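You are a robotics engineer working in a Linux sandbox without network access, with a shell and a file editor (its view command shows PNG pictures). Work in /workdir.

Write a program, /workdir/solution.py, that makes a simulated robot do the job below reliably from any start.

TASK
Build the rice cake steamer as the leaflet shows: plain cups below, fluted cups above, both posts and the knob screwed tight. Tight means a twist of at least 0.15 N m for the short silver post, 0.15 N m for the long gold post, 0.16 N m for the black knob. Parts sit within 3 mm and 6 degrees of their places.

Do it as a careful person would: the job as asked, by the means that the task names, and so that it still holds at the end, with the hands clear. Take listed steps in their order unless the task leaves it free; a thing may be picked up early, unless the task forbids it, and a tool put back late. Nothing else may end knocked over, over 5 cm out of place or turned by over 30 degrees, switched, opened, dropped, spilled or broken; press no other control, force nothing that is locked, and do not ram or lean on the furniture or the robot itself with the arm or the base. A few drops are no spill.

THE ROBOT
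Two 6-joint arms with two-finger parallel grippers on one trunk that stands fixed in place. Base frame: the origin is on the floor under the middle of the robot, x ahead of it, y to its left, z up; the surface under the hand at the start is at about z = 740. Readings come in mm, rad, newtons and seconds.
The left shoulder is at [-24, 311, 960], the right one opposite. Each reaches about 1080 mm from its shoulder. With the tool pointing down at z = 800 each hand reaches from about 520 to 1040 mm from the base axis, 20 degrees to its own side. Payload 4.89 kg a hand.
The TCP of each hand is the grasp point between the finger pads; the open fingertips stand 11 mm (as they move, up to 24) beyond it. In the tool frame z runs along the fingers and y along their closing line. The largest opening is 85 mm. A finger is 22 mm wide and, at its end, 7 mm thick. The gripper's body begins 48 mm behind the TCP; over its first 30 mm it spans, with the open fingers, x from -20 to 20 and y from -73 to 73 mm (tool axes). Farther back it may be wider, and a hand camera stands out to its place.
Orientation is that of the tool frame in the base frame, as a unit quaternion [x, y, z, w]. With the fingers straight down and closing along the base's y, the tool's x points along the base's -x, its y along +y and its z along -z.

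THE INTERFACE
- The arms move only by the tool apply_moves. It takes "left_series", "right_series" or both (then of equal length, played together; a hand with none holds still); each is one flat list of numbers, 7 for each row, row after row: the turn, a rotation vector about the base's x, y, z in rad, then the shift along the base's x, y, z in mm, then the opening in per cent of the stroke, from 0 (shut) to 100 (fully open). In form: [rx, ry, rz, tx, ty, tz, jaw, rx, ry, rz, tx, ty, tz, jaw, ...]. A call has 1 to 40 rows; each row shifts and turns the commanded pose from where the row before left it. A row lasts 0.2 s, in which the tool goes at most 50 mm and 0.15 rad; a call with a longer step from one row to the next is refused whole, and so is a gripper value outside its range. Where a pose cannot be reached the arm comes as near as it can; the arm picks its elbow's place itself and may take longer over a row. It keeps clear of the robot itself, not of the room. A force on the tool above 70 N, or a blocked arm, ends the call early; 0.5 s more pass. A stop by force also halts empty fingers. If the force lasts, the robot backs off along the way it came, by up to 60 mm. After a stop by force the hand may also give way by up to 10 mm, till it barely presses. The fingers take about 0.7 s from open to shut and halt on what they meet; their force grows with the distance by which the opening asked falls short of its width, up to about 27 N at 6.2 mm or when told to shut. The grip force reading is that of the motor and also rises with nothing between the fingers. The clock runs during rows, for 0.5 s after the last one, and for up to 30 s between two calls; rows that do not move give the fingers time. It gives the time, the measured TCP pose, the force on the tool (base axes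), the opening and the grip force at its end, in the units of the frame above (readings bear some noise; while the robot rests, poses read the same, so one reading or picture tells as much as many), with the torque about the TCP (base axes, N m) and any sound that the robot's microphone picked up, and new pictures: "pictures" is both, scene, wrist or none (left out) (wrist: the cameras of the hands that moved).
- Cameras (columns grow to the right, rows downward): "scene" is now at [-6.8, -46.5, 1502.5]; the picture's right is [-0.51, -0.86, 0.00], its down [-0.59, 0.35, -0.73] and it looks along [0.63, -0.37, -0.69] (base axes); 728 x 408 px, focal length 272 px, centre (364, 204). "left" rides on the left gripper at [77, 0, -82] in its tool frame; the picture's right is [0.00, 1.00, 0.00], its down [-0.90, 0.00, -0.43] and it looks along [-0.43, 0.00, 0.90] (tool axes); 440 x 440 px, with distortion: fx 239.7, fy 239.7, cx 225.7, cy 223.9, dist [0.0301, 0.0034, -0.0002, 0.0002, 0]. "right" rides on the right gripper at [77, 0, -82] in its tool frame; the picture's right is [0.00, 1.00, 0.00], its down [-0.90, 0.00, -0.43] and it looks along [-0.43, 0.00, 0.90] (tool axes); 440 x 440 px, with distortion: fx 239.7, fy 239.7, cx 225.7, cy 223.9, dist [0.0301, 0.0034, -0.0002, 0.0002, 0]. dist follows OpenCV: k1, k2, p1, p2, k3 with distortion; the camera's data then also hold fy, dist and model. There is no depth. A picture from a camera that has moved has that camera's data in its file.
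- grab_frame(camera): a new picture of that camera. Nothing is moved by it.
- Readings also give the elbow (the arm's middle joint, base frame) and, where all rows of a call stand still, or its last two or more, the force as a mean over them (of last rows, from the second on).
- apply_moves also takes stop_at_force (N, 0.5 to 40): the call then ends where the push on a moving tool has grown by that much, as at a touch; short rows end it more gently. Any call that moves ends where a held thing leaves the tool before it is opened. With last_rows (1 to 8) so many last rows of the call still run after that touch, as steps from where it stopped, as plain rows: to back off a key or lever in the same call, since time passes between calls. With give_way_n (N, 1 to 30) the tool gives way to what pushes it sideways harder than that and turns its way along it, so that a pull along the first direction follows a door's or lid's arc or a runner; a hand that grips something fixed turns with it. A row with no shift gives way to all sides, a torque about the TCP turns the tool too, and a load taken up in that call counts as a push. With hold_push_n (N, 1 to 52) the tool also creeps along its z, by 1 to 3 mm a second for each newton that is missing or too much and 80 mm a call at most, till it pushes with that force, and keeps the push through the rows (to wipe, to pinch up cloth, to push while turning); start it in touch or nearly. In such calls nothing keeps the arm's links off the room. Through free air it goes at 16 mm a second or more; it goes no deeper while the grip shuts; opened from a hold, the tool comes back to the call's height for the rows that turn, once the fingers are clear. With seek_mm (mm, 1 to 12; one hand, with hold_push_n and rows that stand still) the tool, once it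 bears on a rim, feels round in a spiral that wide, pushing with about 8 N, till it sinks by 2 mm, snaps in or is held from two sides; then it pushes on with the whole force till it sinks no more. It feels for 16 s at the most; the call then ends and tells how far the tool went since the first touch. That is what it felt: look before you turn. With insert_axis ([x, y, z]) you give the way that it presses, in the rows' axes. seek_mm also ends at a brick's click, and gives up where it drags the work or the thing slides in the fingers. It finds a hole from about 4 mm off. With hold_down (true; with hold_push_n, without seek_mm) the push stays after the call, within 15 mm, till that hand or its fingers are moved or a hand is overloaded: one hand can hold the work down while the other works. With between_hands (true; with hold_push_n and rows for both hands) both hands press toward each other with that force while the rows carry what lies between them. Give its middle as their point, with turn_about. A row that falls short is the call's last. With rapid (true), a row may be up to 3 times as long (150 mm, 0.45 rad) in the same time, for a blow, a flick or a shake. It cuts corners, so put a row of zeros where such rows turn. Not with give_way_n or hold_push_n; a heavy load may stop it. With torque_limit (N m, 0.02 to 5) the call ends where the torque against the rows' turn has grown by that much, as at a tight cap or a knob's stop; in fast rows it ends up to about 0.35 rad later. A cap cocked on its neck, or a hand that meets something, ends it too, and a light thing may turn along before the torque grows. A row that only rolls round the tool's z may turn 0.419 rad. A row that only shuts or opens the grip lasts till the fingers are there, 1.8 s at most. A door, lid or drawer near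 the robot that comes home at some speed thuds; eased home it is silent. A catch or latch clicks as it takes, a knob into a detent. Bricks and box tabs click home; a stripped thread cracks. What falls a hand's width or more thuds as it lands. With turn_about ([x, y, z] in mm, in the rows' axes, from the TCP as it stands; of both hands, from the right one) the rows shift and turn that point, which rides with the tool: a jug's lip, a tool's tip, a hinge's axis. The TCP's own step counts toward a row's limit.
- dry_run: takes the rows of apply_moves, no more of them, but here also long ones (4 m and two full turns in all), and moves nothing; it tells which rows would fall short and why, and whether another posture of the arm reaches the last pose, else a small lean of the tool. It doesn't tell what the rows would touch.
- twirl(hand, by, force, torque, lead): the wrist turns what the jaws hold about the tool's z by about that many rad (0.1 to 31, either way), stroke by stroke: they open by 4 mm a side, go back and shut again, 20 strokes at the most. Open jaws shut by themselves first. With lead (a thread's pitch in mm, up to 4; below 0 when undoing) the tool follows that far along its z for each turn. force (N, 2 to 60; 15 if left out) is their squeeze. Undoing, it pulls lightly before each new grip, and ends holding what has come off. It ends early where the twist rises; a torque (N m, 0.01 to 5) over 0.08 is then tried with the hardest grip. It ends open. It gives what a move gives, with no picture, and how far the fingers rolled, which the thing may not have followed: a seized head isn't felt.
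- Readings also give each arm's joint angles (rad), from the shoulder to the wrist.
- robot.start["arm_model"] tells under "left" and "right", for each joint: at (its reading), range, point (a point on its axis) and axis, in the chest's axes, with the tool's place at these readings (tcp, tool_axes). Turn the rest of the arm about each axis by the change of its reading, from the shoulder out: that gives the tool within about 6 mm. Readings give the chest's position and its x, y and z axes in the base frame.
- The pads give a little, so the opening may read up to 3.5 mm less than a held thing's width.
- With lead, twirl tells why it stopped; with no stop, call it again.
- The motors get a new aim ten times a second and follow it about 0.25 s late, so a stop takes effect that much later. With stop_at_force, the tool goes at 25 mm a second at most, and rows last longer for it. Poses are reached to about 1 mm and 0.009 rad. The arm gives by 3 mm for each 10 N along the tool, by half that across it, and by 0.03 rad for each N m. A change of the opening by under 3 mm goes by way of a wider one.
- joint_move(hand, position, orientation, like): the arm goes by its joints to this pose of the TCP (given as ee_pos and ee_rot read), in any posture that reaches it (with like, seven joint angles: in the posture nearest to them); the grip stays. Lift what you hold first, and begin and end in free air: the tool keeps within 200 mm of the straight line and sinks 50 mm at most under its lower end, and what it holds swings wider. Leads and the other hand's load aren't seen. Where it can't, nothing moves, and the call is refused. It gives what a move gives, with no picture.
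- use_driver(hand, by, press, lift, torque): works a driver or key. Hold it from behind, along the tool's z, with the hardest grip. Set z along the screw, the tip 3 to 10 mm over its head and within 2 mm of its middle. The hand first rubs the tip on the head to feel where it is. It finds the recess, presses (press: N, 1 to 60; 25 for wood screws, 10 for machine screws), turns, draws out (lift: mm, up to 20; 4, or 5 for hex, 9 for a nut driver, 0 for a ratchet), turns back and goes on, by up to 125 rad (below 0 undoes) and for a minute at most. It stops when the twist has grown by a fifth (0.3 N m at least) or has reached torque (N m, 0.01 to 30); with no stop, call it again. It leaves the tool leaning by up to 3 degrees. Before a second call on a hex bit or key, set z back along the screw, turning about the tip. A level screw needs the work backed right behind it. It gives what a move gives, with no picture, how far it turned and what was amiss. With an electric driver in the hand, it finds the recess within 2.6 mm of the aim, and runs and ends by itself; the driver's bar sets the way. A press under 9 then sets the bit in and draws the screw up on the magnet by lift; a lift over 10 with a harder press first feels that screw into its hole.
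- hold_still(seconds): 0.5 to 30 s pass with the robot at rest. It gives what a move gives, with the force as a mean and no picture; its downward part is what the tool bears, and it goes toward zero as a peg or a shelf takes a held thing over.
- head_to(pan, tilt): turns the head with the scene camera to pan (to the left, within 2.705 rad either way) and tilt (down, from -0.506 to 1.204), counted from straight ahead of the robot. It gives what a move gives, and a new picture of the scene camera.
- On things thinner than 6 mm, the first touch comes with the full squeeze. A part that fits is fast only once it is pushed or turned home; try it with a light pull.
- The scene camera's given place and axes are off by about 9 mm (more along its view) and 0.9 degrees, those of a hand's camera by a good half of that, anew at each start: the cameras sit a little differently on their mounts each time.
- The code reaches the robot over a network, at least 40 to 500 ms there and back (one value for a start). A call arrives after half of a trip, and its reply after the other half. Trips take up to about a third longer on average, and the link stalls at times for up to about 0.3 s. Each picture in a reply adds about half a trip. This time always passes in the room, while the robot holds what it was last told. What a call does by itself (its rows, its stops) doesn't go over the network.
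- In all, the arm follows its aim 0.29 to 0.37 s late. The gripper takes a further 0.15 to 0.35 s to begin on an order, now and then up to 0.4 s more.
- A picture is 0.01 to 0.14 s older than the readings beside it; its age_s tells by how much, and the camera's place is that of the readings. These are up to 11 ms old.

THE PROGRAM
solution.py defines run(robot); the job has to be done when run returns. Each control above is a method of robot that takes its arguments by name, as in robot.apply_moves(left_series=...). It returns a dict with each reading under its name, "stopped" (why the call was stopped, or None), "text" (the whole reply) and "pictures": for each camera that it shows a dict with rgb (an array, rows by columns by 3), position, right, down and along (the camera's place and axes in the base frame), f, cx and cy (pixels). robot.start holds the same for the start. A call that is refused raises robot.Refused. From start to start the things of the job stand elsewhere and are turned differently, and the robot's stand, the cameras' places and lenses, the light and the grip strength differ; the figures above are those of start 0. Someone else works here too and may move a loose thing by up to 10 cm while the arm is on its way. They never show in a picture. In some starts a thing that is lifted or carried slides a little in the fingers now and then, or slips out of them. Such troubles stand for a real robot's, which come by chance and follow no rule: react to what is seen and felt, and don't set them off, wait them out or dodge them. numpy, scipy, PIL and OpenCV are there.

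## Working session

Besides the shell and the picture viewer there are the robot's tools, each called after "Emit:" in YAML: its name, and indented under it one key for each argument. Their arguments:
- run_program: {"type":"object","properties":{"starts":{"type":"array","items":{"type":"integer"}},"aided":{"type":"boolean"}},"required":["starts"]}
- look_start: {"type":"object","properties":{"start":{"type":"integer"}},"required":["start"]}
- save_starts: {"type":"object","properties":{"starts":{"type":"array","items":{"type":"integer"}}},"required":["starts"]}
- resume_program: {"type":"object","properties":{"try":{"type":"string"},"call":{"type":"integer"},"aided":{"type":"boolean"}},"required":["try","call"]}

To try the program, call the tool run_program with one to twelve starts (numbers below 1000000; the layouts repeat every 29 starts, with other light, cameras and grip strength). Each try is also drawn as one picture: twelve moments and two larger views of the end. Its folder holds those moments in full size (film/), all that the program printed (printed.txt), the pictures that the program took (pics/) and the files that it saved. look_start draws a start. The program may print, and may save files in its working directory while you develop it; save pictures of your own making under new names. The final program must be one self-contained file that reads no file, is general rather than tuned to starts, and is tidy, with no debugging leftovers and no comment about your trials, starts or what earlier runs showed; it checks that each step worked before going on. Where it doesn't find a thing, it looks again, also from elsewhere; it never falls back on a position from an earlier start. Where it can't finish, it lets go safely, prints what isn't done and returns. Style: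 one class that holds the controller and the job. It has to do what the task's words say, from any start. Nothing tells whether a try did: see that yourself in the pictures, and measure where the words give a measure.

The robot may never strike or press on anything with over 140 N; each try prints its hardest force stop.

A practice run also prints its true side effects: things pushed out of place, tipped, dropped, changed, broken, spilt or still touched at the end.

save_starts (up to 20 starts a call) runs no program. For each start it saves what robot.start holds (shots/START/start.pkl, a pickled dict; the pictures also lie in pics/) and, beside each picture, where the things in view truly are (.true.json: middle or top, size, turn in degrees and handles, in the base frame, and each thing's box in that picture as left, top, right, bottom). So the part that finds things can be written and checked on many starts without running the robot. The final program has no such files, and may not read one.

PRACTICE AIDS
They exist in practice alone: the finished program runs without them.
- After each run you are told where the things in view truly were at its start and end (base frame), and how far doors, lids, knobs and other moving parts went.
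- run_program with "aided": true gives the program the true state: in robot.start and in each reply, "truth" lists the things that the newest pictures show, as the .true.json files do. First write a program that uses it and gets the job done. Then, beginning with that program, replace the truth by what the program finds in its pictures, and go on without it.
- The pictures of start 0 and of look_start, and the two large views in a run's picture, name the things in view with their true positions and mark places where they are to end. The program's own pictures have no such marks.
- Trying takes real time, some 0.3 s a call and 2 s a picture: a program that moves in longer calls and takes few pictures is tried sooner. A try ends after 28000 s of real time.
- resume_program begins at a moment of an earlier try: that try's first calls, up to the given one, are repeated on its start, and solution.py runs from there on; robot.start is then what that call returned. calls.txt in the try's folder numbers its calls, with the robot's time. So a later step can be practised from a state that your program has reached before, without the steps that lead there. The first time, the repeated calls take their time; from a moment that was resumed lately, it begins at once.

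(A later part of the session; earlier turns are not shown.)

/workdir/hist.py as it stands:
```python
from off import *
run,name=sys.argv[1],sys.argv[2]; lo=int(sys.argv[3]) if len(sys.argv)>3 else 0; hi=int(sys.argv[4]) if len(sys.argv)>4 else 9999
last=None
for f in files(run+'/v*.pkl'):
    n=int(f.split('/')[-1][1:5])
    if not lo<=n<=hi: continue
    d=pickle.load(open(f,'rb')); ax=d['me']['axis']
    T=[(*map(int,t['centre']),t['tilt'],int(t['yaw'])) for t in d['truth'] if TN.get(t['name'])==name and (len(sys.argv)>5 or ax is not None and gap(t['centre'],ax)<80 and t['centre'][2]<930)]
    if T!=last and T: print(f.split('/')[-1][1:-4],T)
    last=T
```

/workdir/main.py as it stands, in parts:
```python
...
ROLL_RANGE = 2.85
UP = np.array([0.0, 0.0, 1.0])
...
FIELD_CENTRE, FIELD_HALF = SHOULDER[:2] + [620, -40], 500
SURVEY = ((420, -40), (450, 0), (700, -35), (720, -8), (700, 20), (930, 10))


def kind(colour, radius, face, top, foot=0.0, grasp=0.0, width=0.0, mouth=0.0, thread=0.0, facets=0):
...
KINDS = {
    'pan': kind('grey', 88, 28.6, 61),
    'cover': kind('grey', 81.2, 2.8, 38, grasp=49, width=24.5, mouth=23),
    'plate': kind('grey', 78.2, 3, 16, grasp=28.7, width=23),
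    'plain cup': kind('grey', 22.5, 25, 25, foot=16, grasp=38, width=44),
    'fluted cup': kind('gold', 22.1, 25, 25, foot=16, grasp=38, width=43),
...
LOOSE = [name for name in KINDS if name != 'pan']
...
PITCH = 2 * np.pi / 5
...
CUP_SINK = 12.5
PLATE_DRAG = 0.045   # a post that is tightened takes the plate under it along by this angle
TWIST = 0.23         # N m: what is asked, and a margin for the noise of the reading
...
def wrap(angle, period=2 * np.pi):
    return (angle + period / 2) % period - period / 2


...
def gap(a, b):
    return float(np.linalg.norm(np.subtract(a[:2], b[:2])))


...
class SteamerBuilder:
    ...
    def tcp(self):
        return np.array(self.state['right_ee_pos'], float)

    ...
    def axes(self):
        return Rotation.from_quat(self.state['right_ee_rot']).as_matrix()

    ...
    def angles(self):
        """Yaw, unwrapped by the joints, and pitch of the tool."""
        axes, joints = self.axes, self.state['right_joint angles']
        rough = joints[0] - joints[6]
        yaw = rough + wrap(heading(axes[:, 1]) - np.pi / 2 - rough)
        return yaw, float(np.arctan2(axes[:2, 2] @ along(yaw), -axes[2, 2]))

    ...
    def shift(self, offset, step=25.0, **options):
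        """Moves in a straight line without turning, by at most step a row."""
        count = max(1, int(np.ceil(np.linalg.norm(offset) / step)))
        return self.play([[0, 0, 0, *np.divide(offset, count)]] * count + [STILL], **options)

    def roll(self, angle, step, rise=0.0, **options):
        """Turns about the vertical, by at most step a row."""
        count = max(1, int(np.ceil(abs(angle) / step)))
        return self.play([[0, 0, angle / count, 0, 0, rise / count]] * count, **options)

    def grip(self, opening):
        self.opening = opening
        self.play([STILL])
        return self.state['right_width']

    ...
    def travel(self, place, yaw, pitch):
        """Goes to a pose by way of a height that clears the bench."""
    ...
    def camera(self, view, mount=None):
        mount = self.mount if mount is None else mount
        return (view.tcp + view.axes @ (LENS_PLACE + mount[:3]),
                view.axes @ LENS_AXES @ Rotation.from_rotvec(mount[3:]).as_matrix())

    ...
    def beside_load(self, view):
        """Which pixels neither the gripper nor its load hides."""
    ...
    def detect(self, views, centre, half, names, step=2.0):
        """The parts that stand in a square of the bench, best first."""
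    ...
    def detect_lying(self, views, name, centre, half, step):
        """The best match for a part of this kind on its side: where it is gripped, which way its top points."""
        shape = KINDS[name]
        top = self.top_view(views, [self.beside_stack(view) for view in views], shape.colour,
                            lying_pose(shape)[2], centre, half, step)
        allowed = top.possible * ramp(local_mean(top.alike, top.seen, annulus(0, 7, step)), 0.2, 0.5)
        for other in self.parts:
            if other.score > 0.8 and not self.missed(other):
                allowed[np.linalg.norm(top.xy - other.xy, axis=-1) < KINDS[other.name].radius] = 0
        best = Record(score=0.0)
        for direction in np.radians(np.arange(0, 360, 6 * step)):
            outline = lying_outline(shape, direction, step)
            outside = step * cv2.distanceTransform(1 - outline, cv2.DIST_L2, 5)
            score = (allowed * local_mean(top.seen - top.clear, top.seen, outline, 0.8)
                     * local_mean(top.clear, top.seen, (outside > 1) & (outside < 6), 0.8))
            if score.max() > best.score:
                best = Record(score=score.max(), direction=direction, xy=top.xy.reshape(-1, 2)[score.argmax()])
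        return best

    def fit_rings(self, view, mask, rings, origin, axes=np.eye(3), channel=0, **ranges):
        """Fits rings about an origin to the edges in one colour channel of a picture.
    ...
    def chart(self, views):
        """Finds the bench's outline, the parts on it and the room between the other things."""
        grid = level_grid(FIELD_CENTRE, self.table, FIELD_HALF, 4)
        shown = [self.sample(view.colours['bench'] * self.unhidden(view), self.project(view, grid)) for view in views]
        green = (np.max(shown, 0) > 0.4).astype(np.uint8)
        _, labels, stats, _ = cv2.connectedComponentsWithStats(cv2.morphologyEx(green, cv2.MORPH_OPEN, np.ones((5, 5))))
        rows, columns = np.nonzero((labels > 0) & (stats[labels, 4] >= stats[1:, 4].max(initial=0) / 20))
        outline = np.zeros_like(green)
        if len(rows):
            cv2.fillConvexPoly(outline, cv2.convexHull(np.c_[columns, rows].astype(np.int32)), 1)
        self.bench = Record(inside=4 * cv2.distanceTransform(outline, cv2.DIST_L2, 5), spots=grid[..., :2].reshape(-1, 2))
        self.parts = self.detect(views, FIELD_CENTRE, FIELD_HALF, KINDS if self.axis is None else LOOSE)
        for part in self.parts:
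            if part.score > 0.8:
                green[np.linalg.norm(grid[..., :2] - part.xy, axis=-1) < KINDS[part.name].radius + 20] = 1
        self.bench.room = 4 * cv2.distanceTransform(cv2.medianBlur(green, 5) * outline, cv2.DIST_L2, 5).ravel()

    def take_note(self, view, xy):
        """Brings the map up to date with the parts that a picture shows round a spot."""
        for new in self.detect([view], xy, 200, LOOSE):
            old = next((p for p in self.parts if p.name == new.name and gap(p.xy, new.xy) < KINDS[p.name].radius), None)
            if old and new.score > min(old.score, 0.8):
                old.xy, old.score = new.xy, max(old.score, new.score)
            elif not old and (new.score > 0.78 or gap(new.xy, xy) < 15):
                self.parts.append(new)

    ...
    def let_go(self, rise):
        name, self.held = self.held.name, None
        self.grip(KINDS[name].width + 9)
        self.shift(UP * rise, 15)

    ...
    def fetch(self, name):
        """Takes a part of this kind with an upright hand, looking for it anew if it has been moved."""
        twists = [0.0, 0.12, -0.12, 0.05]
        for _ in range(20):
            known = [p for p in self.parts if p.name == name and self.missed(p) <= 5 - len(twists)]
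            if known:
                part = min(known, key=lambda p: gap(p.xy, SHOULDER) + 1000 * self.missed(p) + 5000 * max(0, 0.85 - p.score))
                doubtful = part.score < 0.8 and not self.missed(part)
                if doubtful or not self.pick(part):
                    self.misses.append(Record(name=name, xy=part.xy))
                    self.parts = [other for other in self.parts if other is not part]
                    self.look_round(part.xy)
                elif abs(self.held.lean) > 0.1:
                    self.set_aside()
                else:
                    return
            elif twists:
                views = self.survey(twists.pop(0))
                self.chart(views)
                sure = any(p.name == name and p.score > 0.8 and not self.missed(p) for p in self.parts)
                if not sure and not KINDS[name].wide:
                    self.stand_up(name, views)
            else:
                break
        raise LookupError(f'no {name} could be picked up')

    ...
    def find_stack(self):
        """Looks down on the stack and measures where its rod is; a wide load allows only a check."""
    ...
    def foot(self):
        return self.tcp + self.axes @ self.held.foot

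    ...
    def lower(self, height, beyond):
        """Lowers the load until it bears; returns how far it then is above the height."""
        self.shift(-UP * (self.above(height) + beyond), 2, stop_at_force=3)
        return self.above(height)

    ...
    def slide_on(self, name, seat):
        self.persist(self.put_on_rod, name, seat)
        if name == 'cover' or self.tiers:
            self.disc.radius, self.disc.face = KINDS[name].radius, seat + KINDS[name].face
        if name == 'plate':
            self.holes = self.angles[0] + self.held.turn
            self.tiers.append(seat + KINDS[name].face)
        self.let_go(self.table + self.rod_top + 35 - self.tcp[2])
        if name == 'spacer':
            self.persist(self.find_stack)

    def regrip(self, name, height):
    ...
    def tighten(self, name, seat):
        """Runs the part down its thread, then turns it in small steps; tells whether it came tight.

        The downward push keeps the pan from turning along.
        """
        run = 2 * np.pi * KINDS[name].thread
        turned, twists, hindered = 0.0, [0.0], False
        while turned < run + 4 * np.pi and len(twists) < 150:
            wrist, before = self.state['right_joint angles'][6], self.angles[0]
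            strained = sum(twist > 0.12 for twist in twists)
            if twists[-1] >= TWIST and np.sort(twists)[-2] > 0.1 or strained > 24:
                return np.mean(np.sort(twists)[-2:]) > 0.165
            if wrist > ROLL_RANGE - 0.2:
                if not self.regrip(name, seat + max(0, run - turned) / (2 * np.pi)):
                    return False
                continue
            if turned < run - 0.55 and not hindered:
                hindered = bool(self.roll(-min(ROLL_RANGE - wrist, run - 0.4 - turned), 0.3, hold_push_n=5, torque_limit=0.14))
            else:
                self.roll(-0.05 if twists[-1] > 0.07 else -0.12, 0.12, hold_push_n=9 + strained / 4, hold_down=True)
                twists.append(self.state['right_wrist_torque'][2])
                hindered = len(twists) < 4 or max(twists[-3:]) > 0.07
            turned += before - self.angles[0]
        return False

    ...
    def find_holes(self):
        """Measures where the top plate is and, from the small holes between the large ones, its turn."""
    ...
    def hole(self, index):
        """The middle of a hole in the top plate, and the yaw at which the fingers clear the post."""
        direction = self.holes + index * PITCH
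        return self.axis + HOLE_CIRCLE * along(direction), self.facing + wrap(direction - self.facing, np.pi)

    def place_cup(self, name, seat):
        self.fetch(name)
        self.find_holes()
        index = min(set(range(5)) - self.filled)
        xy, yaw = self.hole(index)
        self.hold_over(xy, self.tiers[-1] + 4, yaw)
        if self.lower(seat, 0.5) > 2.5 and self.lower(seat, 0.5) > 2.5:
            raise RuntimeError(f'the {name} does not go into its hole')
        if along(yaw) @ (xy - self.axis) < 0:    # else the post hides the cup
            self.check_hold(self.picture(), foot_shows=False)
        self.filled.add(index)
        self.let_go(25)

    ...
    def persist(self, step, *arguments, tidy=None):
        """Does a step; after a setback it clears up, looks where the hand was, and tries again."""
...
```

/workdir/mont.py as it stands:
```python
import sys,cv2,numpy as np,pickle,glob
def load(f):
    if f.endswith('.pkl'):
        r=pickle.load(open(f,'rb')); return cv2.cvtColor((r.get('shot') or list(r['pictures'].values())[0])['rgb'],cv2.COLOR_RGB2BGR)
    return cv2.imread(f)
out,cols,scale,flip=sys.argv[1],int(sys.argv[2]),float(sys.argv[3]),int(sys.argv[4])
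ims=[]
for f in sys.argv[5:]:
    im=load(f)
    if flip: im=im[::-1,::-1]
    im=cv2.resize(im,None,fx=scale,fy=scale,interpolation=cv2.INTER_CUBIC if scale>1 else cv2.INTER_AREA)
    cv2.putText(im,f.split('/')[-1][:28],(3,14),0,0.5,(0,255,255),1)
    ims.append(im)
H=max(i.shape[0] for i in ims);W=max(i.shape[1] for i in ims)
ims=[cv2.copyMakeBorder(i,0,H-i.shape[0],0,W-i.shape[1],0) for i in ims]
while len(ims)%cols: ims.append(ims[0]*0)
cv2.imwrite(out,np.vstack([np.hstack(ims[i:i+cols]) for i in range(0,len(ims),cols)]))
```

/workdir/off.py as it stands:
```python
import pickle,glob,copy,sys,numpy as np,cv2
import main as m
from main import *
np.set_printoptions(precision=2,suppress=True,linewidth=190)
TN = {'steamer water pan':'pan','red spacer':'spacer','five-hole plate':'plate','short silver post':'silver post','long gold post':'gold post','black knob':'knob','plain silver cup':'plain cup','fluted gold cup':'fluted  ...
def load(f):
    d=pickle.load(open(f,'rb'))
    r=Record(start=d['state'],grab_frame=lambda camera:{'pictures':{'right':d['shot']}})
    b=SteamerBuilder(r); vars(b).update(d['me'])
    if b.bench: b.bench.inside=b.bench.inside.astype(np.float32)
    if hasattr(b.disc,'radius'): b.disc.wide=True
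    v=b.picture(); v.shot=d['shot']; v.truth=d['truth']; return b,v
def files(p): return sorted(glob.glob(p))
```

Emit:
run_program:
  starts: [3,4]
  aided: true

```text
start 3: the program ran to its end; ended at 419 s after 257 calls; force stops 0; side effects: none; picture: runs/020_start3/film.png
truly, at the start (base frame, mm): steamer water pan middle [772.0, -481.0, 770.0], turned -144.0 degrees; red spacer middle [694.0, -376.0, 752.0], turned 13.0 degrees; five-hole plate middle [933.0, -346.0, 748.0], turned -135.0 degrees; plain silver cup middle [571.0, -365.0, 753.0], turned 121.0 degrees; plain silver cup middle [720.0, -326.0, 753.0], turned -130.0 degrees; plain silver cup middle [469.0, -467.0, 753.0], turned 24.0 degrees; plain silver cup middle [367.0, -490.0, 753.0], turned 110.0 degrees; plain silver cup middle [346.0, -600.0, 753.0], turned 75.0 degrees; five-hole plate middle [866.0, -129.0, 748.0], turned 59.0 degrees; fluted gold cup middle [676.0, -268.0, 753.0], turned 19.0 degrees; fluted gold cup middle [609.0, -437.0, 753.0], turned 153.0 degrees; fluted gold cup middle [434.0, -714.0, 753.0], turned 12.0 degrees; fluted gold cup middle [480.0, -576.0, 753.0], turned -140.0 degrees; fluted gold cup middle [530.0, -749.0, 753.0], turned -58.0 degrees; cone drip cover middle [626.0, -633.0, 759.0], turned 135.0 degrees; short silver post middle [750.0, -218.0, 771.0], turned -72.0 degrees
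truly, at the end (base frame, mm): steamer water pan middle [772.0, -480.0, 770.0], turned -147.0 degrees; red spacer middle [772.0, -480.0, 760.0], turned 55.0 degrees; five-hole plate middle [933.0, -346.0, 748.0], turned -135.0 degrees; plain silver cup middle [571.0, -365.0, 753.0], turned 121.0 degrees; plain silver cup middle [720.0, -326.0, 753.0], turned -130.0 degrees; plain silver cup middle [469.0, -467.0, 753.0], turned 24.0 degrees; five-hole plate middle [772.0, -480.0, 780.0], turned 54.0 degrees; fluted gold cup middle [676.0, -268.0, 753.0], turned 19.0 degrees; fluted gold cup middle [609.0, -437.0, 753.0], turned 153.0 degrees; cone drip cover middle [626.0, -633.0, 759.0], turned 135.0 degrees; short silver post middle [772.0, -480.0, 819.0], turned -72.0 degrees; long gold post middle [534.0, -427.0, 776.0], turned -151.0 degrees; black knob middle [518.0, -513.0, 752.0], turned -56.0 degrees; leaflet middle [928.0, -623.0, 873.0], turned -135.0 degrees
[-147.0, -49.0]
24.83 [3, 2, 2, 2, 0] 0.018 819.8 21.6 [-147.0, -55.0]
24.93 [4, 1, 1, 4, 1] 0.022 819.8 21.6 [-147.0, -61.0]
25.03 [10, 5, 1, -1, 6] 0.042 819.7 21.6 [-147.0, -67.0]
25.07 [7, 4, 1, 3, 4] 0.038 819.5 21.6 [-147.0, -69.0]
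25.12 [13, 4, 3, 2, 0] 0.044 819.5 21.6 [-147.0, -72.0]
25.17 [10, 5, 4, 5, 6] 0.060 819.5 21.6 [-147.0, -75.0]
25.21 [12, 4, 5, 2, 8] 0.062 819.5 21.6 [-147.0, -78.0]
25.26 [21, 7, 5, 3, 3] 0.078 819.4 21.6 [-147.0, -81.0]
25.30 [16, 6, 7, 5, 6] 0.080 819.4 21.6 [-147.0, -83.0]
25.35 [23, 10, 7, 5, 2] 0.094 819.5 21.6 [-147.0, -86.0]
25.39 [25, 10, 8, 5, 6] 0.108 819.3 21.6 [-147.0, -86.0]
25.44 [14, 9, 6, 0, 9] 0.076 819.1 22.0 [-147.0, -87.0]
25.49 [4, 2, 5, 5, -1] 0.030 818.5 22.0 [-147.0, -87.0]
25.53 [14, 7, 8, 3, 3] 0.070 818.2 22.0 [-147.0, -87.0]
25.49 [-13, -6, 1, -1, -3] -0.044 817.9 22.0 [-147.0, -87.0]
25.45 [-9, -9, -2, -5, -3] -0.056 817.6 22.0 [-147.0, -87.0]
25.40 [-8, -3, 1, -3, -3] -0.032 817.5 21.6 [-147.0, -86.0]
25.35 [-8, -5, -5, 1, 1] -0.032 817.2 21.6 [-147.0, -86.0]
25.31 [-8, -6, -2, -4, 0] -0.040 817.0 21.6 [-147.0, -86.0]
25.26 [-9, -4, -3, -2, -2] -0.040 816.7 21.6 [-147.0, -86.0]
25.21 [-9, -7, -2, -1, -1] -0.040 816.4 21.6 [-147.0, -86.0]
25.17 [-8, -2, -3, -1, -3] -0.034 816.2 21.6 [-147.0, -85.0]
25.12 [-20, -6, -2, -3, 0] -0.062 815.8 21.6 [-147.0, -85.0]
25.08 [-18, -6, -4, -1, 0] -0.058 815.7 21.6 [-147.0, -83.0]
25.03 [-10, -5, -2, -1, 0] -0.036 815.7 21.6 [-147.0, -80.0]
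24.98 [-11, -4, -3, 2, 0] -0.032 815.7 21.6 [-147.0, -77.0]
24.93 [-9, -1, -1, 4, -6] -0.026 815.7 21.6 [-147.0, -74.0]
24.89 [-8, -3, -4, -1, -5] -0.042 815.7 21.6 [-147.0, -72.0]
Given up: end. Not done: silver post, plain cup, plate, gold post, fluted cup, cover, knob.

start 4: the program ran to its end; ended at 407 s after 260 calls; force stops 0; side effects: none; picture: runs/020_start4/film.png
truly, at the start (base frame, mm): steamer water pan middle [770.0, -497.0, 770.0], turned -134.0 degrees; red spacer middle [922.0, -260.0, 752.0], turned -63.0 degrees; five-hole plate middle [1053.0, -313.0, 748.0], turned 132.0 degrees; plain silver cup middle [615.0, -388.0, 753.0], turned 84.0 degrees; plain silver cup middle [512.0, -422.0, 753.0], turned -7.0 degrees; plain silver cup middle [741.0, -263.0, 753.0], turned 161.0 degrees; plain silver cup middle [436.0, -506.0, 753.0], turned -164.0 degrees; plain silver cup middle [391.0, -570.0, 753.0], turned -160.0 degrees; five-hole plate middle [854.0, -105.0, 748.0], turned 146.0 degrees; fluted gold cup middle [708.0, -345.0, 753.0], turned -153.0 degrees; fluted gold cup middle [595.0, -468.0, 753.0], turned 138.0 degrees; fluted gold cup middle [315.0, -630.0, 753.0], turned -101.0 degrees; fluted gold cup middle [509.0, -539.0, 753.0], turned -38.0 degrees; fluted gold cup middle [409.0, -671.0, 753.0], turned -71.0 degrees; cone drip cover middle [614.0, -640.0, 759.0], turned 140.0 degrees; short silver post middle [953.0, -366.0, 771.0], turned 137.0 degrees
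truly, at the end (base frame, mm): steamer water pan middle [772.0, -498.0, 770.0], turned -138.0 degrees; red spacer middle [772.0, -498.0, 760.0], turned -66.0 degrees; five-hole plate middle [1053.0, -313.0, 748.0], turned 132.0 degrees; plain silver cup middle [615.0, -388.0, 753.0], turned 84.0 degrees; plain silver cup middle [512.0, -422.0, 753.0], turned -7.0 degrees; plain silver cup middle [741.0, -263.0, 753.0], turned 161.0 degrees; plain silver cup middle [436.0, -506.0, 753.0], turned -164.0 degrees; five-hole plate middle [772.0, -498.0, 780.0], turned 141.0 degrees; fluted gold cup middle [708.0, -345.0, 753.0], turned -153.0 degrees; fluted gold cup middle [595.0, -468.0, 753.0], turned 138.0 degrees; fluted gold cup middle [315.0, -630.0, 753.0], turned -101.0 degrees; fluted gold cup middle [509.0, -539.0, 753.0], turned -38.0 degrees; cone drip cover middle [614.0, -640.0, 759.0], turned 140.0 degrees; short silver post middle [772.0, -498.0, 819.0], turned 109.0 degrees; long gold post middle [901.0, -376.0, 776.0], turned -32.0 degrees; black knob middle [789.0, -327.0, 752.0], turned -122.0 degrees
[-135.0, 126.0]
24.83 [1, 5, 7, 5, 2] 0.040 819.2 21.6 [-135.0, 120.0]
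24.93 [1, 2, 5, 2, 3] 0.026 819.2 21.6 [-135.0, 114.0]
25.03 [5, 4, 2, 5, 5] 0.042 819.1 21.6 [-135.0, 109.0]
25.08 [7, 0, 2, 5, 4] 0.036 819.1 21.6 [-135.0, 105.0]
25.13 [12, 5, 7, 5, 5] 0.068 819.1 21.6 [-135.0, 103.0]
25.17 [11, 5, 0, 1, 6] 0.046 819.1 21.6 [-135.0, 100.0]
25.22 [12, 5, 3, 5, 6] 0.062 819.1 21.6 [-135.0, 97.0]
25.26 [20, 4, 12, 7, 4] 0.094 819.1 21.6 [-135.0, 94.0]
25.30 [22, 12, 8, 7, 5] 0.108 819.0 21.6 [-135.0, 91.0]
25.35 [22, 11, 7, 3, 7] 0.100 819.0 21.6 [-135.0, 88.0]
25.39 [25, 15, 11, 8, 6] 0.130 819.0 21.6 [-136.0, 86.0]
25.44 [30, 18, 10, 11, 9] 0.156 818.9 21.6 [-136.0, 84.0]
25.48 [27, 19, 10, 10, 9] 0.150 818.9 21.6 [-138.0, 81.0]
25.52 [28, 19, 11, 11, 10] 0.158 818.8 21.6 [-139.0, 79.0]
25.49 [-16, -9, -5, -2, -6] -0.076 818.7 21.6 [-139.0, 80.0]
25.44 [-19, -9, -5, 0, 1] -0.064 818.6 21.6 [-139.0, 80.0]
25.39 [-14, -7, -2, -4, 0] -0.054 818.4 21.6 [-139.0, 80.0]
25.35 [-25, -6, -9, -3, 0] -0.086 818.4 21.6 [-139.0, 81.0]
25.31 [-29, -14, -9, -8, -4] -0.128 818.4 21.6 [-139.0, 83.0]
25.27 [-21, -11, -3, -2, -3] -0.080 818.3 21.6 [-139.0, 86.0]
25.22 [-19, -7, -5, -5, -4] -0.080 818.3 21.6 [-138.0, 89.0]
25.18 [-16, -9, -8, -4, -5] -0.084 818.3 21.6 [-138.0, 92.0]
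25.13 [-11, -5, -2, -5, 1] -0.044 818.3 21.6 [-138.0, 94.0]
25.08 [-10, -5, -1, -8, -2] -0.052 818.3 21.6 [-138.0, 97.0]
25.04 [-11, -6, -6, -2, 2] -0.046 818.3 21.6 [-138.0, 100.0]
24.99 [-7, -3, 0, 0, -2] -0.024 818.3 21.6 [-138.0, 103.0]
24.94 [-1, -4, -1, -2, -3] -0.022 818.3 21.6 [-138.0, 106.0]
24.89 [-2, -6, -4, 2, -1] -0.022 818.3 21.6 [-138.0, 109.0]
Given up: end. Not done: silver post, plain cup, plate, gold post, fluted cup, cover, knob.
```

```bash
cd /workdir && grep -hE '^ *#(16[2-9]) |^16[2-9] ' runs/018_start1/log.txt | cut -c1-170; echo; grep -hE '^ *#(27[2-9]) |^27[2-9] ' runs/018_start10/log.txt | cut -c1-170; echo;  grep -hE '^ *#(18[2-9]|19[0-3]) |^(18[2-9]|19[0-3]) ' runs/018_start3/log.txt | cut -c1-170; python3 hist.py runs/018_start3 'plain cup' 180 192; python3 hist.py runs/018_start1 'plain cup' 160 170; python3 hist.py runs/018_start10 'fluted cup' 270 280; for r in runs/01[3-8]_*; do echo -n "$r "; grep -oE ' g=[0-9.]+' $r/log.txt 2>/dev/null| cut -c4- | sort -n | tail -8 | head -1; done
```

```text
  #162 t=390.4 move<travel rows=20  p=[806.4, -512.6, 938.7] F=[0.0, -0.4, 0.2] Tz=0.01 w=43.1 g=27.8 q7=0.26 
163 fit check_hold 0.79 d 1.34 grow 0.00 plain cup tilt 1.20 true 0.94
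163 fit find_stack 1.00 d 0.79 grow -0.09 err [-0.5 -0.3]
163 holes -0.12 0.47
  #164 t=395.7 move<hold_over rows=16  p=[713.7, -502.4, 816.9] F=[0.9, -1.0, -0.8] Tz=-0.04 w=43.1 g=27.5 q7=-0.592 
  #165 t=397.1 shift<hold_over rows=2  p=[716.1, -500.2, 816.9] F=[-0.4, -0.7, -0.1] Tz=0.01 w=43.1 g=27.8 q7=-0.588 
  #166 t=399.3 shift<lower rows=10 {'stop_at_force': 3} p=[716.8, -499.3, 808.3] F=[0.4, -0.2, 0.1] Tz=0.0 w=43.1 g=27.8 q7=-0.586 ["stopped in row 7 (right hand): the fo
166 lower plain cup 8.51
  #167 t=400.8 shift<lower rows=6 {'stop_at_force': 3} p=[716.8, -499.2, 808.3] F=[-0.9, 0.1, 0.0] Tz=-0.01 w=43.1 g=27.2 q7=-0.586 ["stopped in row 3 (right hand): the f
167 lower plain cup 8.51
167 WITHDRAW
  #169 t=405.2 shift<withdraw rows=14  p=[717.2, -499.1, 906.6] F=[0.6, -0.9, 0.5] Tz=-0.04 w=43.1 g=27.3 q7=-0.585 
169 ASIDE plain cup 0.00

  #272 t=648.6 move<travel rows=16  p=[846.1, -478.2, 994.4] F=[0.2, -0.1, -0.6] Tz=0.0 w=43.6 g=43.1 q7=0.264 
273 fit check_hold 0.81 d 2.48 grow 0.00 fluted cup tilt 0.04 true 0.17
273 fit find_stack 0.97 d 1.64 grow 0.34 err [0.3 1.4]
273 holes 0.82 -0.70
  #274 t=655.5 move<hold_over rows=24  p=[836.8, -413.2, 867.1] F=[-0.3, -0.1, -0.3] Tz=0.01 w=43.6 g=43.1 q7=-1.101 
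  #275 t=657.0 shift<hold_over rows=2  p=[839.5, -410.3, 866.2] F=[0.2, -0.9, -0.5] Tz=0.01 w=43.6 g=43.3 q7=-1.096 
  #276 t=659.3 shift<lower rows=10 {'stop_at_force': 3} p=[840.0, -408.1, 858.0] F=[0.2, -0.4, -0.2] Tz=0.03 w=43.6 g=43.0 q7=-1.093 ["stopped in row 7 (right hand): the 
276 lower fluted cup 8.20
  #277 t=660.8 shift<lower rows=6 {'stop_at_force': 3} p=[839.7, -408.2, 857.8] F=[0.5, -0.8, 0.5] Tz=0.0 w=43.6 g=43.2 q7=-1.093 ["stopped in row 3 (right hand): the for
277 lower fluted cup 8.00
277 WITHDRAW
  #279 t=665.6 shift<withdraw rows=15  p=[839.7, -406.8, 965.2] F=[0.1, 0.1, 0.4] Tz=-0.02 w=43.6 g=43.7 q7=-1.093 
279 ASIDE fluted cup 0.00

  #182 t=416.9 move<travel rows=12  p=[823.8, -475.7, 938.6] F=[0.6, -0.2, -0.3] Tz=0.02 w=44.1 g=27.9 q7=0.305 
183 fit check_hold 0.87 d 0.81 grow 0.00 plain cup tilt 0.75 true 1.00
183 fit find_stack 1.00 d 1.54 grow 0.46 err [0.3 0.1]
183 holes 0.74 -0.63
  #184 t=421.9 move<hold_over rows=14  p=[808.0, -501.7, 819.1] F=[0.2, -0.4, 0.1] Tz=-0.01 w=44.1 g=27.4 q7=0.908 
  #185 t=423.3 shift<hold_over rows=2  p=[806.4, -502.2, 818.0] F=[-0.2, -0.9, 0.5] Tz=0.0 w=44.1 g=27.8 q7=0.908 
  #186 t=426.4 shift<lower rows=10 {'stop_at_force': 3} p=[804.8, -500.2, 803.3] F=[0.5, -0.3, 0.2] Tz=-0.02 w=44.1 g=27.5 q7=0.909 
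186 lower plain cup 1.31
  #187 t=428.6 grip<let_go rows=1  p=[804.8, -500.2, 803.3] F=[0.9, 0.8, 0.0] Tz=0.0 w=52.6 g=0.0 q7=0.909 
  #188 t=430.3 shift<let_go rows=3  p=[803.9, -501.0, 828.2] F=[0.6, 0.3, 0.3] Tz=-0.02 w=52.6 g=0.1 q7=0.908 
  #189 t=433.8 move<travel rows=12  p=[824.7, -476.3, 940.0] F=[0.2, -0.6, 0.4] Tz=-0.02 w=52.6 g=0.1 q7=0.305 
190 fit find_stack 1.00 d 1.84 grow 0.47 err [-0.3 -0.1]
190 holes -0.04 -0.60
190 fit inspect 0.60 d 1.78 grow 0.00
190 fit inspect 0.64 d 1.42 grow 0.00
190 fit inspect 0.67 d 2.47 grow 0.00
190 fit inspect 0.71 d 0.71 grow 0.00
190 fit inspect 0.67 d 1.91 grow 0.00
190 fit inspect 1.00 d 0.17 grow 0.00
190 fit inspect 0.46 d 1.64 grow 0.00
190 fit inspect 0.78 d 0.11 grow 0.00
190 fit inspect 0.67 d 1.59 grow 0.00
190 fit inspect 0.54 d 4.64 grow 0.00
190 TAKEOUT plain cup 22.50 4
  #191 t=438.3 move<travel rows=11  p=[804.5, -499.6, 836.0] F=[0.2, 0.0, 0.1] Tz=0.0 w=56.5 g=0.1 q7=0.909 
  #192 t=442.0 shift<take_out rows=13 {'stop_at_force': 4} p=[806.1, -500.1, 801.7] F=[-0.3, 0.2, -0.1] Tz=0.04 w=56.5 g=0.0 q7=0.908 
  #193 t=444.3 grip<take_out rows=1  p=[806.3, -499.7, 802.2] F=[0.5, -0.2, -0.5] Tz=-0.01 w=43.9 g=27.5 q7=0.909 
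0183_find_stack [(746, -487, 775, 1, -132), (824, -476, 912, 1, -131), (743, -426, 775, 0, 13), (839, -451, 775, 0, 144), (800, -404, 775, 0, 1)]
0190_find_stack [(746, -485, 775, 1, -132), (805, -501, 775, 1, -169), (742, -424, 775, 0, 13), (838, -449, 775, 0, 144), (799, -402, 775, 0, 1)]
0163_find_stack [(738, -444, 775, 0, 108), (815, -505, 775, 0, -29), (799, -446, 775, 0, -114), (807, -513, 914, 1, -47)]
0168_withdraw [(738, -444, 775, 0, 108), (815, -505, 775, 0, -29), (799, -446, 775, 0, -114), (718, -499, 784, 0, 0)]
0273_find_stack [(856, -470, 825, 2, -4)]
0278_withdraw [(856, -470, 825, 2, -4), (839, -409, 834, 1, -144)]
runs/013_start10 runs/013_start11 runs/013_start13 runs/013_start19 runs/013_start2 runs/013_start9 runs/014_start0 27.1
runs/015_start0 27.3
runs/015_start3 28.2
runs/016_start1 0.1
runs/016_start3 28.1
runs/016_start4 39.0
runs/016_start9 44.3
runs/017_start9 runs/018_start1 28.2
runs/018_start10 44.3
runs/018_start3 28.4
runs/018_start4 39.2
```

```bash
cd /workdir && python3 mont.py /tmp/m.png 3 1 1 runs/018_start1/v0164_*.pkl runs/018_start1/v0168_*.pkl runs/018_start3/v0190_*.pkl runs/018_start10/v0274_*.pkl runs/018_start10/v0278_*.pkl runs/018_start3/v0184_*.pkl
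```

```text
Traceback (most recent call last):
  File "/workdir/mont.py", line 9, in <module>
    im=load(f)
  File "/workdir/mont.py", line 4, in load
    r=pickle.load(open(f,'rb')); return cv2.cvtColor((r.get('shot') or list(r['pictures'].values())[0])['rgb'],cv2.COLOR_RGB2BGR)
                  ~~~~^^^^^^^^
FileNotFoundError: [Errno 2] No such file or directory: 'runs/018_start1/v0164_*.pkl'
```

View /tmp/m.png

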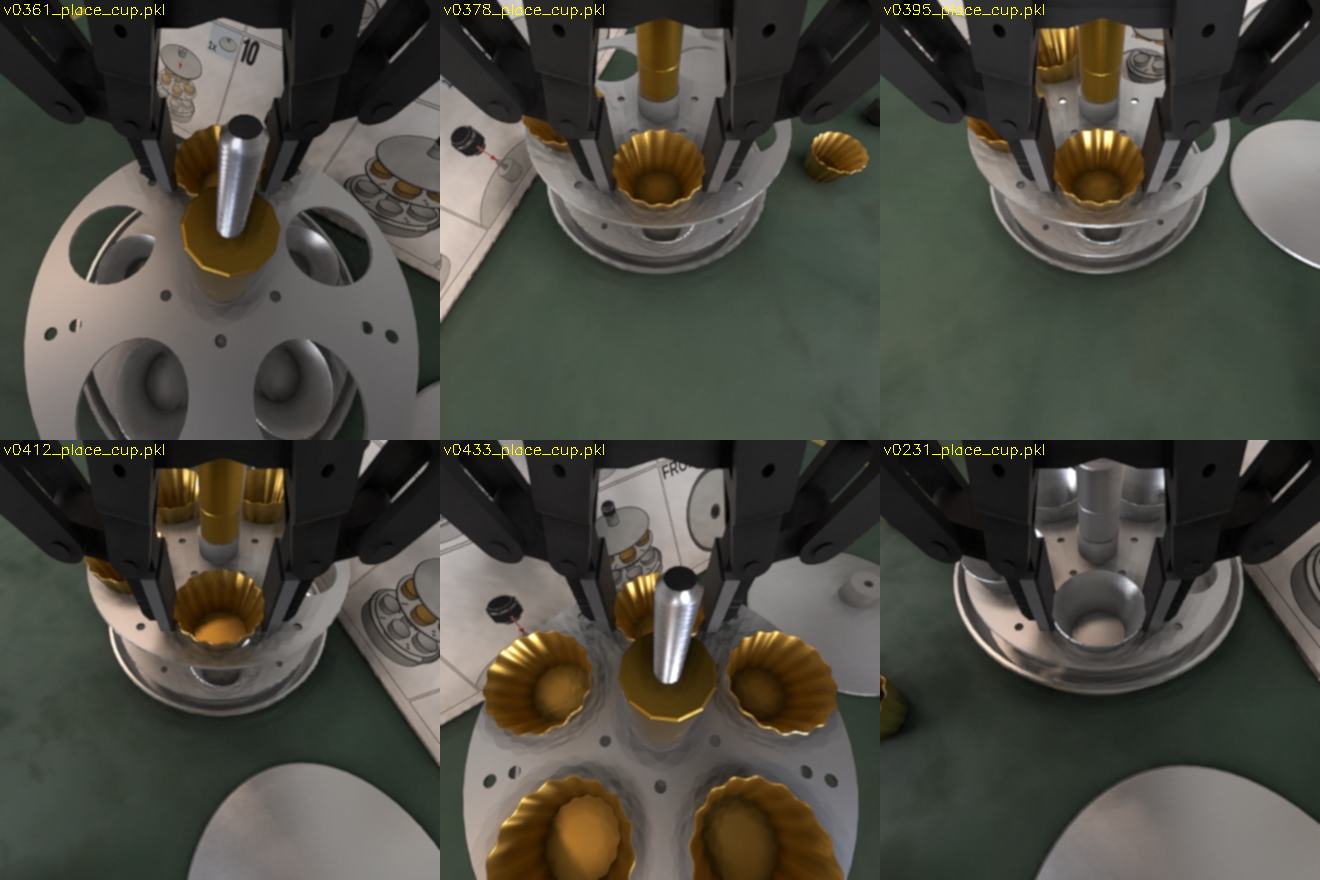

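```bash
cd /workdir && python3 mont.py /tmp/m.png 3 1 1 runs/018_start1/v0163_*.pkl runs/018_start1/v0168_*.pkl runs/018_start3/v0190_*.pkl runs/018_start10/v0273_*.pkl runs/018_start10/v0278_*.pkl runs/018_start3/v0183_*.pkl; python3 - <<'E'
from off import *
for f in ['runs/018_start1/v0168_withdraw.pkl','runs/018_start10/v0278_withdraw.pkl']:
    b,v=load(f); print(b.axis,np.degrees(b.holes),b.held,b.foot(),[b.hole(k)[0] for k in range(5)],[(t['centre'],t['yaw']) for t in v.truth if 'plate' in t['name'] or 'pan' in t['name']], np.degrees(b.angles), b.axes[:,2])
E
```

```text
[ 766.47 -486.27] -20.469558384969794 namespace(name='plain cup', foot=array([-0.33,  0.  , 37.39]), lean=0.0016666994461076597, turn=0.5631947859506787, width=43.1) [ 717.35 -499.16  770.92] [array([ 815.19, -504.45]), array([ 798.82, -445.56]), array([ 737.75, -442.92]), array([ 716.37, -500.19]), array([ 764.23, -538.22])] [([767.0, -486.0, 770.0], -145.0), ([933.0, -346.0, 748.0], -135.0), ([766.0, -487.0, 780.0], -110.0)] [14.95  0.33] [ 0.01 -0.   -1.  ]
[ 807.31 -452.62] -18.29792416108901 namespace(name='fluted cup', foot=array([ 1.59,  0.  , 37.35]), lean=0.003915773752504831, turn=0.41087076021620633, width=43.6) [ 838.82 -409.45  820.45] [array([ 856.68, -468.94]), array([ 838.09, -410.71]), array([ 776.96, -410.39]), array([ 757.77, -468.43]), array([ 807.04, -504.62])] [([807.0, -454.0, 770.0], -136.0), ([807.0, -453.0, 830.0], 107.0), ([808.0, -454.0, 780.0], 35.0)] [53.59  0.1 ] [ 0.  0. -1.]
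```

View /tmp/m.png

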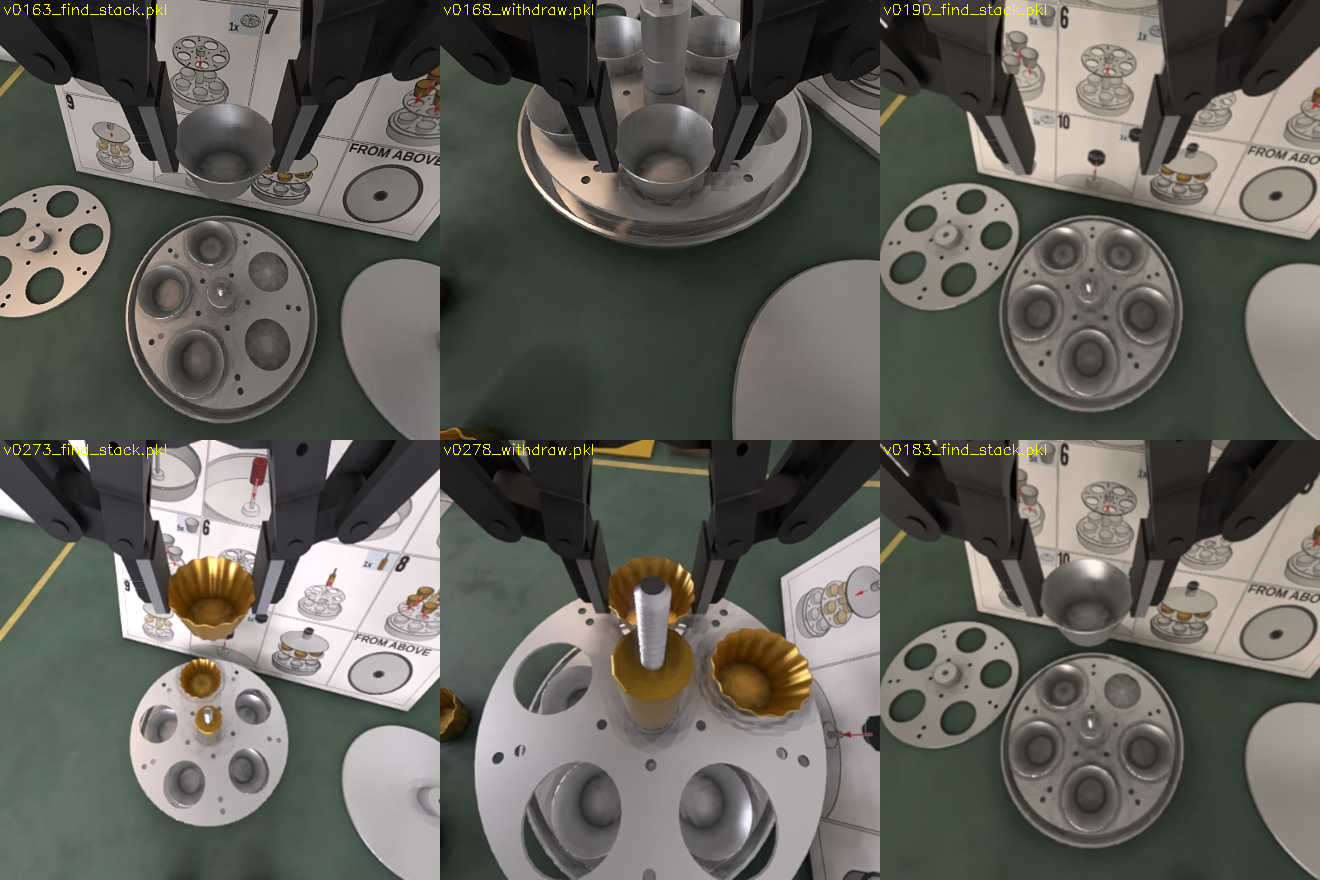

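```bash
cd /workdir && cat > tcups.py <<'E'
from off import *
R=[]
for f in sum([files(r+'/v*find_stack.pkl') for r in sys.argv[1:]],[]):
    b,v=load(f)
    if not b.tiers or b.rod_top<b.tiers[-1]+60 or (b.held and 'cup' not in b.held.name) or b.disc.radius==81.2: continue
    if not hasattr(b.disc,'radius'): continue
    mask=b.beside_load(v)
    fr=b.fit_rings(v,mask,[(b.disc.radius,b.disc.face,1)],np.append(b.axis,b.table),x=9,y=9,grow=.7); b.axis=fr.origin[:2]
    b.find_stack=lambda: v
    try: b.find_holes()
    except RuntimeError: continue
    name='plain cup' if len(b.tiers)==1 else 'fluted cup'
    for k in range(5):
        xy=b.hole(k)[0]; top=b.table+b.tiers[-1]; o=np.append(xy,top); ch=2*(name[0]=='f')
        T=[t for t in v.truth if TN.get(t['name'])==name and gap(t['centre'],xy)<22 and abs(t['centre'][2]-top)<16]
        h=b.fit_rings(v,mask,[(19.1,0,-1)],o,x=1.5,y=1.5)
        c=b.fit_rings(v,mask,[(KINDS[name].radius,12.5,0)],o,channel=ch,x=5,y=5)
        d=b.fit_rings(v,mask,[(KINDS[name].radius,12.5,0)],o,channel=ch,x=1.2,y=1.2)
        R.append((name[0]=='f',T[0]['tilt'] if T else -1,h.support,c.support,gap(c.origin,xy),d.support,gap(d.origin,xy)))
        if T and T[0]['tilt']>4 or T and (d.support<0.5 or gap(d.origin,xy)>2 or h.support>0.75): print(f[5:-15],k,np.array(R[-1]))
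R=np.array(R)
for fl in (0,1):
    for lab,m in (('empty',R[:,1]<0),('good',(R[:,1]>=0)&(R[:,1]<=4))):
        a=R[m&(R[:,0]==fl)][:,2:]; print(fl,lab,len(a)); print(np.percentile(a,[0,5,50,95,100],axis=0).T)
E
python3 tcups.py runs/014_* runs/015_* runs/016_start[39] runs/018_*
```

```text
014_start0/v0229 2 [ 0.   32.    0.53  0.54  4.88  0.36  1.68]
014_start0/v0254 2 [ 0.   32.    0.39  0.54  4.63  0.65  1.65]Traceback (most recent call last):
  File "/workdir/tcups.py", line 5, in <module>
    if not b.tiers or b.rod_top<b.tiers[-1]+60 or (b.held and 'cup' not in b.held.name) or b.disc.radius==81.2: continue
                                                                                           ^^^^^^^^^^^^^
AttributeError: 'tuple' object has no attribute 'radius'
```

```bash
cd /workdir && sed -i "s/    b,v=load(f)$/    b,v=load(f)\n    if not hasattr(b.disc,'radius'): continue/" tcups.py && python3 tcups.py runs/014_* runs/015_* runs/016_start[39] runs/018_*
```

```text
014_start0/v0229 2 [ 0.   32.    0.53  0.54  4.88  0.36  1.68]
014_start0/v0254 2 [ 0.   32.    0.39  0.54  4.63  0.65  1.65]
016_start9/v0373 0 [1.   6.   0.54 0.65 1.23 0.67 1.33]
016_start9/v0390 0 [1.   6.   0.56 0.62 1.63 0.64 1.6 ]
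016_start9/v0390 1 [1.   0.   0.51 0.42 1.22 0.4  1.45]
016_start9/v0407 0 [1.   6.   0.6  0.62 1.38 0.63 1.36]
016_start9/v0407 1 [1.   0.   0.61 0.53 1.07 0.49 1.06]
016_start9/v0407 2 [1.   1.   0.51 0.57 1.95 0.57 2.02]
016_start9/v0428 0 [1.   6.   0.54 0.66 1.29 0.69 1.28]
016_start9/v0437 0 [1.   6.   0.5  0.65 1.29 0.65 1.26]
016_start9/v0437 2 [1.   1.   0.54 0.53 2.04 0.51 2.05]
0 empty 123
[[0.85 1.   1.   1.   1.  ]
 [0.22 0.26 0.33 0.39 0.43]
 [1.15 2.07 4.85 6.27 7.11]
 [0.   0.   0.32 0.38 0.43]
 [0.45 0.73 1.7  3.06 3.16]]
0 good 105
[[0.39 0.46 0.58 0.67 0.72]
 [0.54 0.6  0.78 0.97 1.  ]
 [0.11 0.22 0.9  1.67 4.74]
 [0.51 0.63 0.78 0.97 1.  ]
 [0.11 0.22 0.89 1.42 1.88]]
1 empty 88
[[0.86 0.89 0.96 1.   1.  ]
 [0.31 0.32 0.36 0.43 0.44]
 [0.68 0.96 3.04 4.95 6.03]
 [0.   0.   0.36 0.42 0.46]
 [0.49 0.72 1.7  2.95 3.25]]
1 good 72
[[0.43 0.47 0.54 0.66 0.69]
 [0.42 0.49 0.61 0.75 0.83]
 [0.08 0.43 0.99 1.75 2.04]
 [0.4  0.51 0.62 0.75 0.83]
 [0.17 0.32 0.94 1.71 2.05]]
```

```bash
cd /workdir && python3 - <<'E'
s=open('main.py').read()
def rep(a,b):
    global s
    assert s.count(a)==1,a
    s=s.replace(a,b)
rep("PLATE_DRAG = 0.045   # a post that is tightened takes the plate under it along by this angle",
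    "PLATE_DRAG = 0.115   # tightening the gold post and the knob takes the upper plate along by this angle")
rep("""        if self.lower(seat, 0.5) > 2.5 and self.lower(seat, 0.5) > 2.5:
            raise RuntimeError(f'the {name} does not go into its hole')
""","""        for _ in range(3):
            if self.lower(seat, 0.5) < 2.5:
                break
            self.shift(np.append(xy - self.foot()[:2], 3))
        else:
            raise RuntimeError(f'the {name} does not go into its hole')
""")
rep("""            if wrist > ROLL_RANGE - 0.2:
""","""            if wrist > ROLL_RANGE - 0.2 or self.tcp[2] < self.table + seat + KINDS[name].grasp - 4.5:
""")
rep("""        if name == 'plate':
            self.holes = self.angles[0] + self.held.turn
            self.tiers.append(seat + KINDS[name].face)
        self.let_go(self.table + self.rod_top + 35 - self.tcp[2])
        if name == 'spacer':
            self.persist(self.find_stack)
""","""        below = self.holes
        if name == 'plate':
            self.holes = self.angles[0] + self.held.turn
            self.tiers.append(seat + KINDS[name].face)
        self.let_go(self.table + self.rod_top + 35 - self.tcp[2])
        if name == 'spacer':
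            self.persist(self.find_stack)
        elif name == 'plate' and len(self.tiers) > 1:
            self.persist(self.line_up, seat, below + PLATE_DRAG)

    def line_up(self, seat, direction):
        \"\"\"Turns the upper plate by its hub until one of its holes lies in this direction.\"\"\"
        shape = KINDS['plate']
        for _ in range(3):
            self.find_holes()
            turn = wrap(direction - self.holes, PITCH)
            if abs(turn) < 0.04:
                return
            place = np.append(self.axis, self.table + seat + shape.grasp + 4)
            self.opening = shape.width + 12
            self.travel(place + 30 * UP, self.facing, 0.0)
            self.shift(place - self.aim, 3, stop_at_force=4)
            self.grip(0)
            self.roll(turn, 0.05)
            self.holes += turn
            self.grip(shape.width + 12)
""")
rep("""        for new in self.detect([view], xy, 200, LOOSE):
""","""        lens = self.camera(view)[0]
        for new in self.detect([view], xy, 200, LOOSE):
            if gap(new.xy, lens) > 0.5 * (lens[2] - self.table):
                new.score = min(new.score, SURE - 0.01)    # seen at a slant, one thing looks like another
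""")
rep("if old and new.score > min(old.score, 0.8):","if old and new.score > min(old.score, SURE - 0.02):")
rep("elif not old and (new.score > 0.78 or","elif not old and (new.score > SURE - 0.02 or")
rep("if other.score > 0.8 and not","if other.score > SURE and not")
rep("if part.score > 0.8:","if part.score > SURE:")
rep("doubtful = part.score < 0.8 and","doubtful = part.score < SURE and")
rep("p.name == name and p.score > 0.8 and not","p.name == name and p.score > SURE and not")
rep("+ 5000 * max(0, 0.85 - p.score))","+ 1000 * (p.score < SURE) * (2 - p.score))")
rep("SURVEY = ((420, -40), (450, 0), (700, -35), (720, -8), (700, 20), (930, 10))\n","SURVEY = ((420, -40), (450, 0), (700, -35), (720, -8), (700, 20), (930, 10))\nSURE = 0.8    # the likeness above which a part counts as recognised\n")
open('main.py','w').write(s)
E
cat main.py dev.py > solution.py
```

```text
(no output)
```

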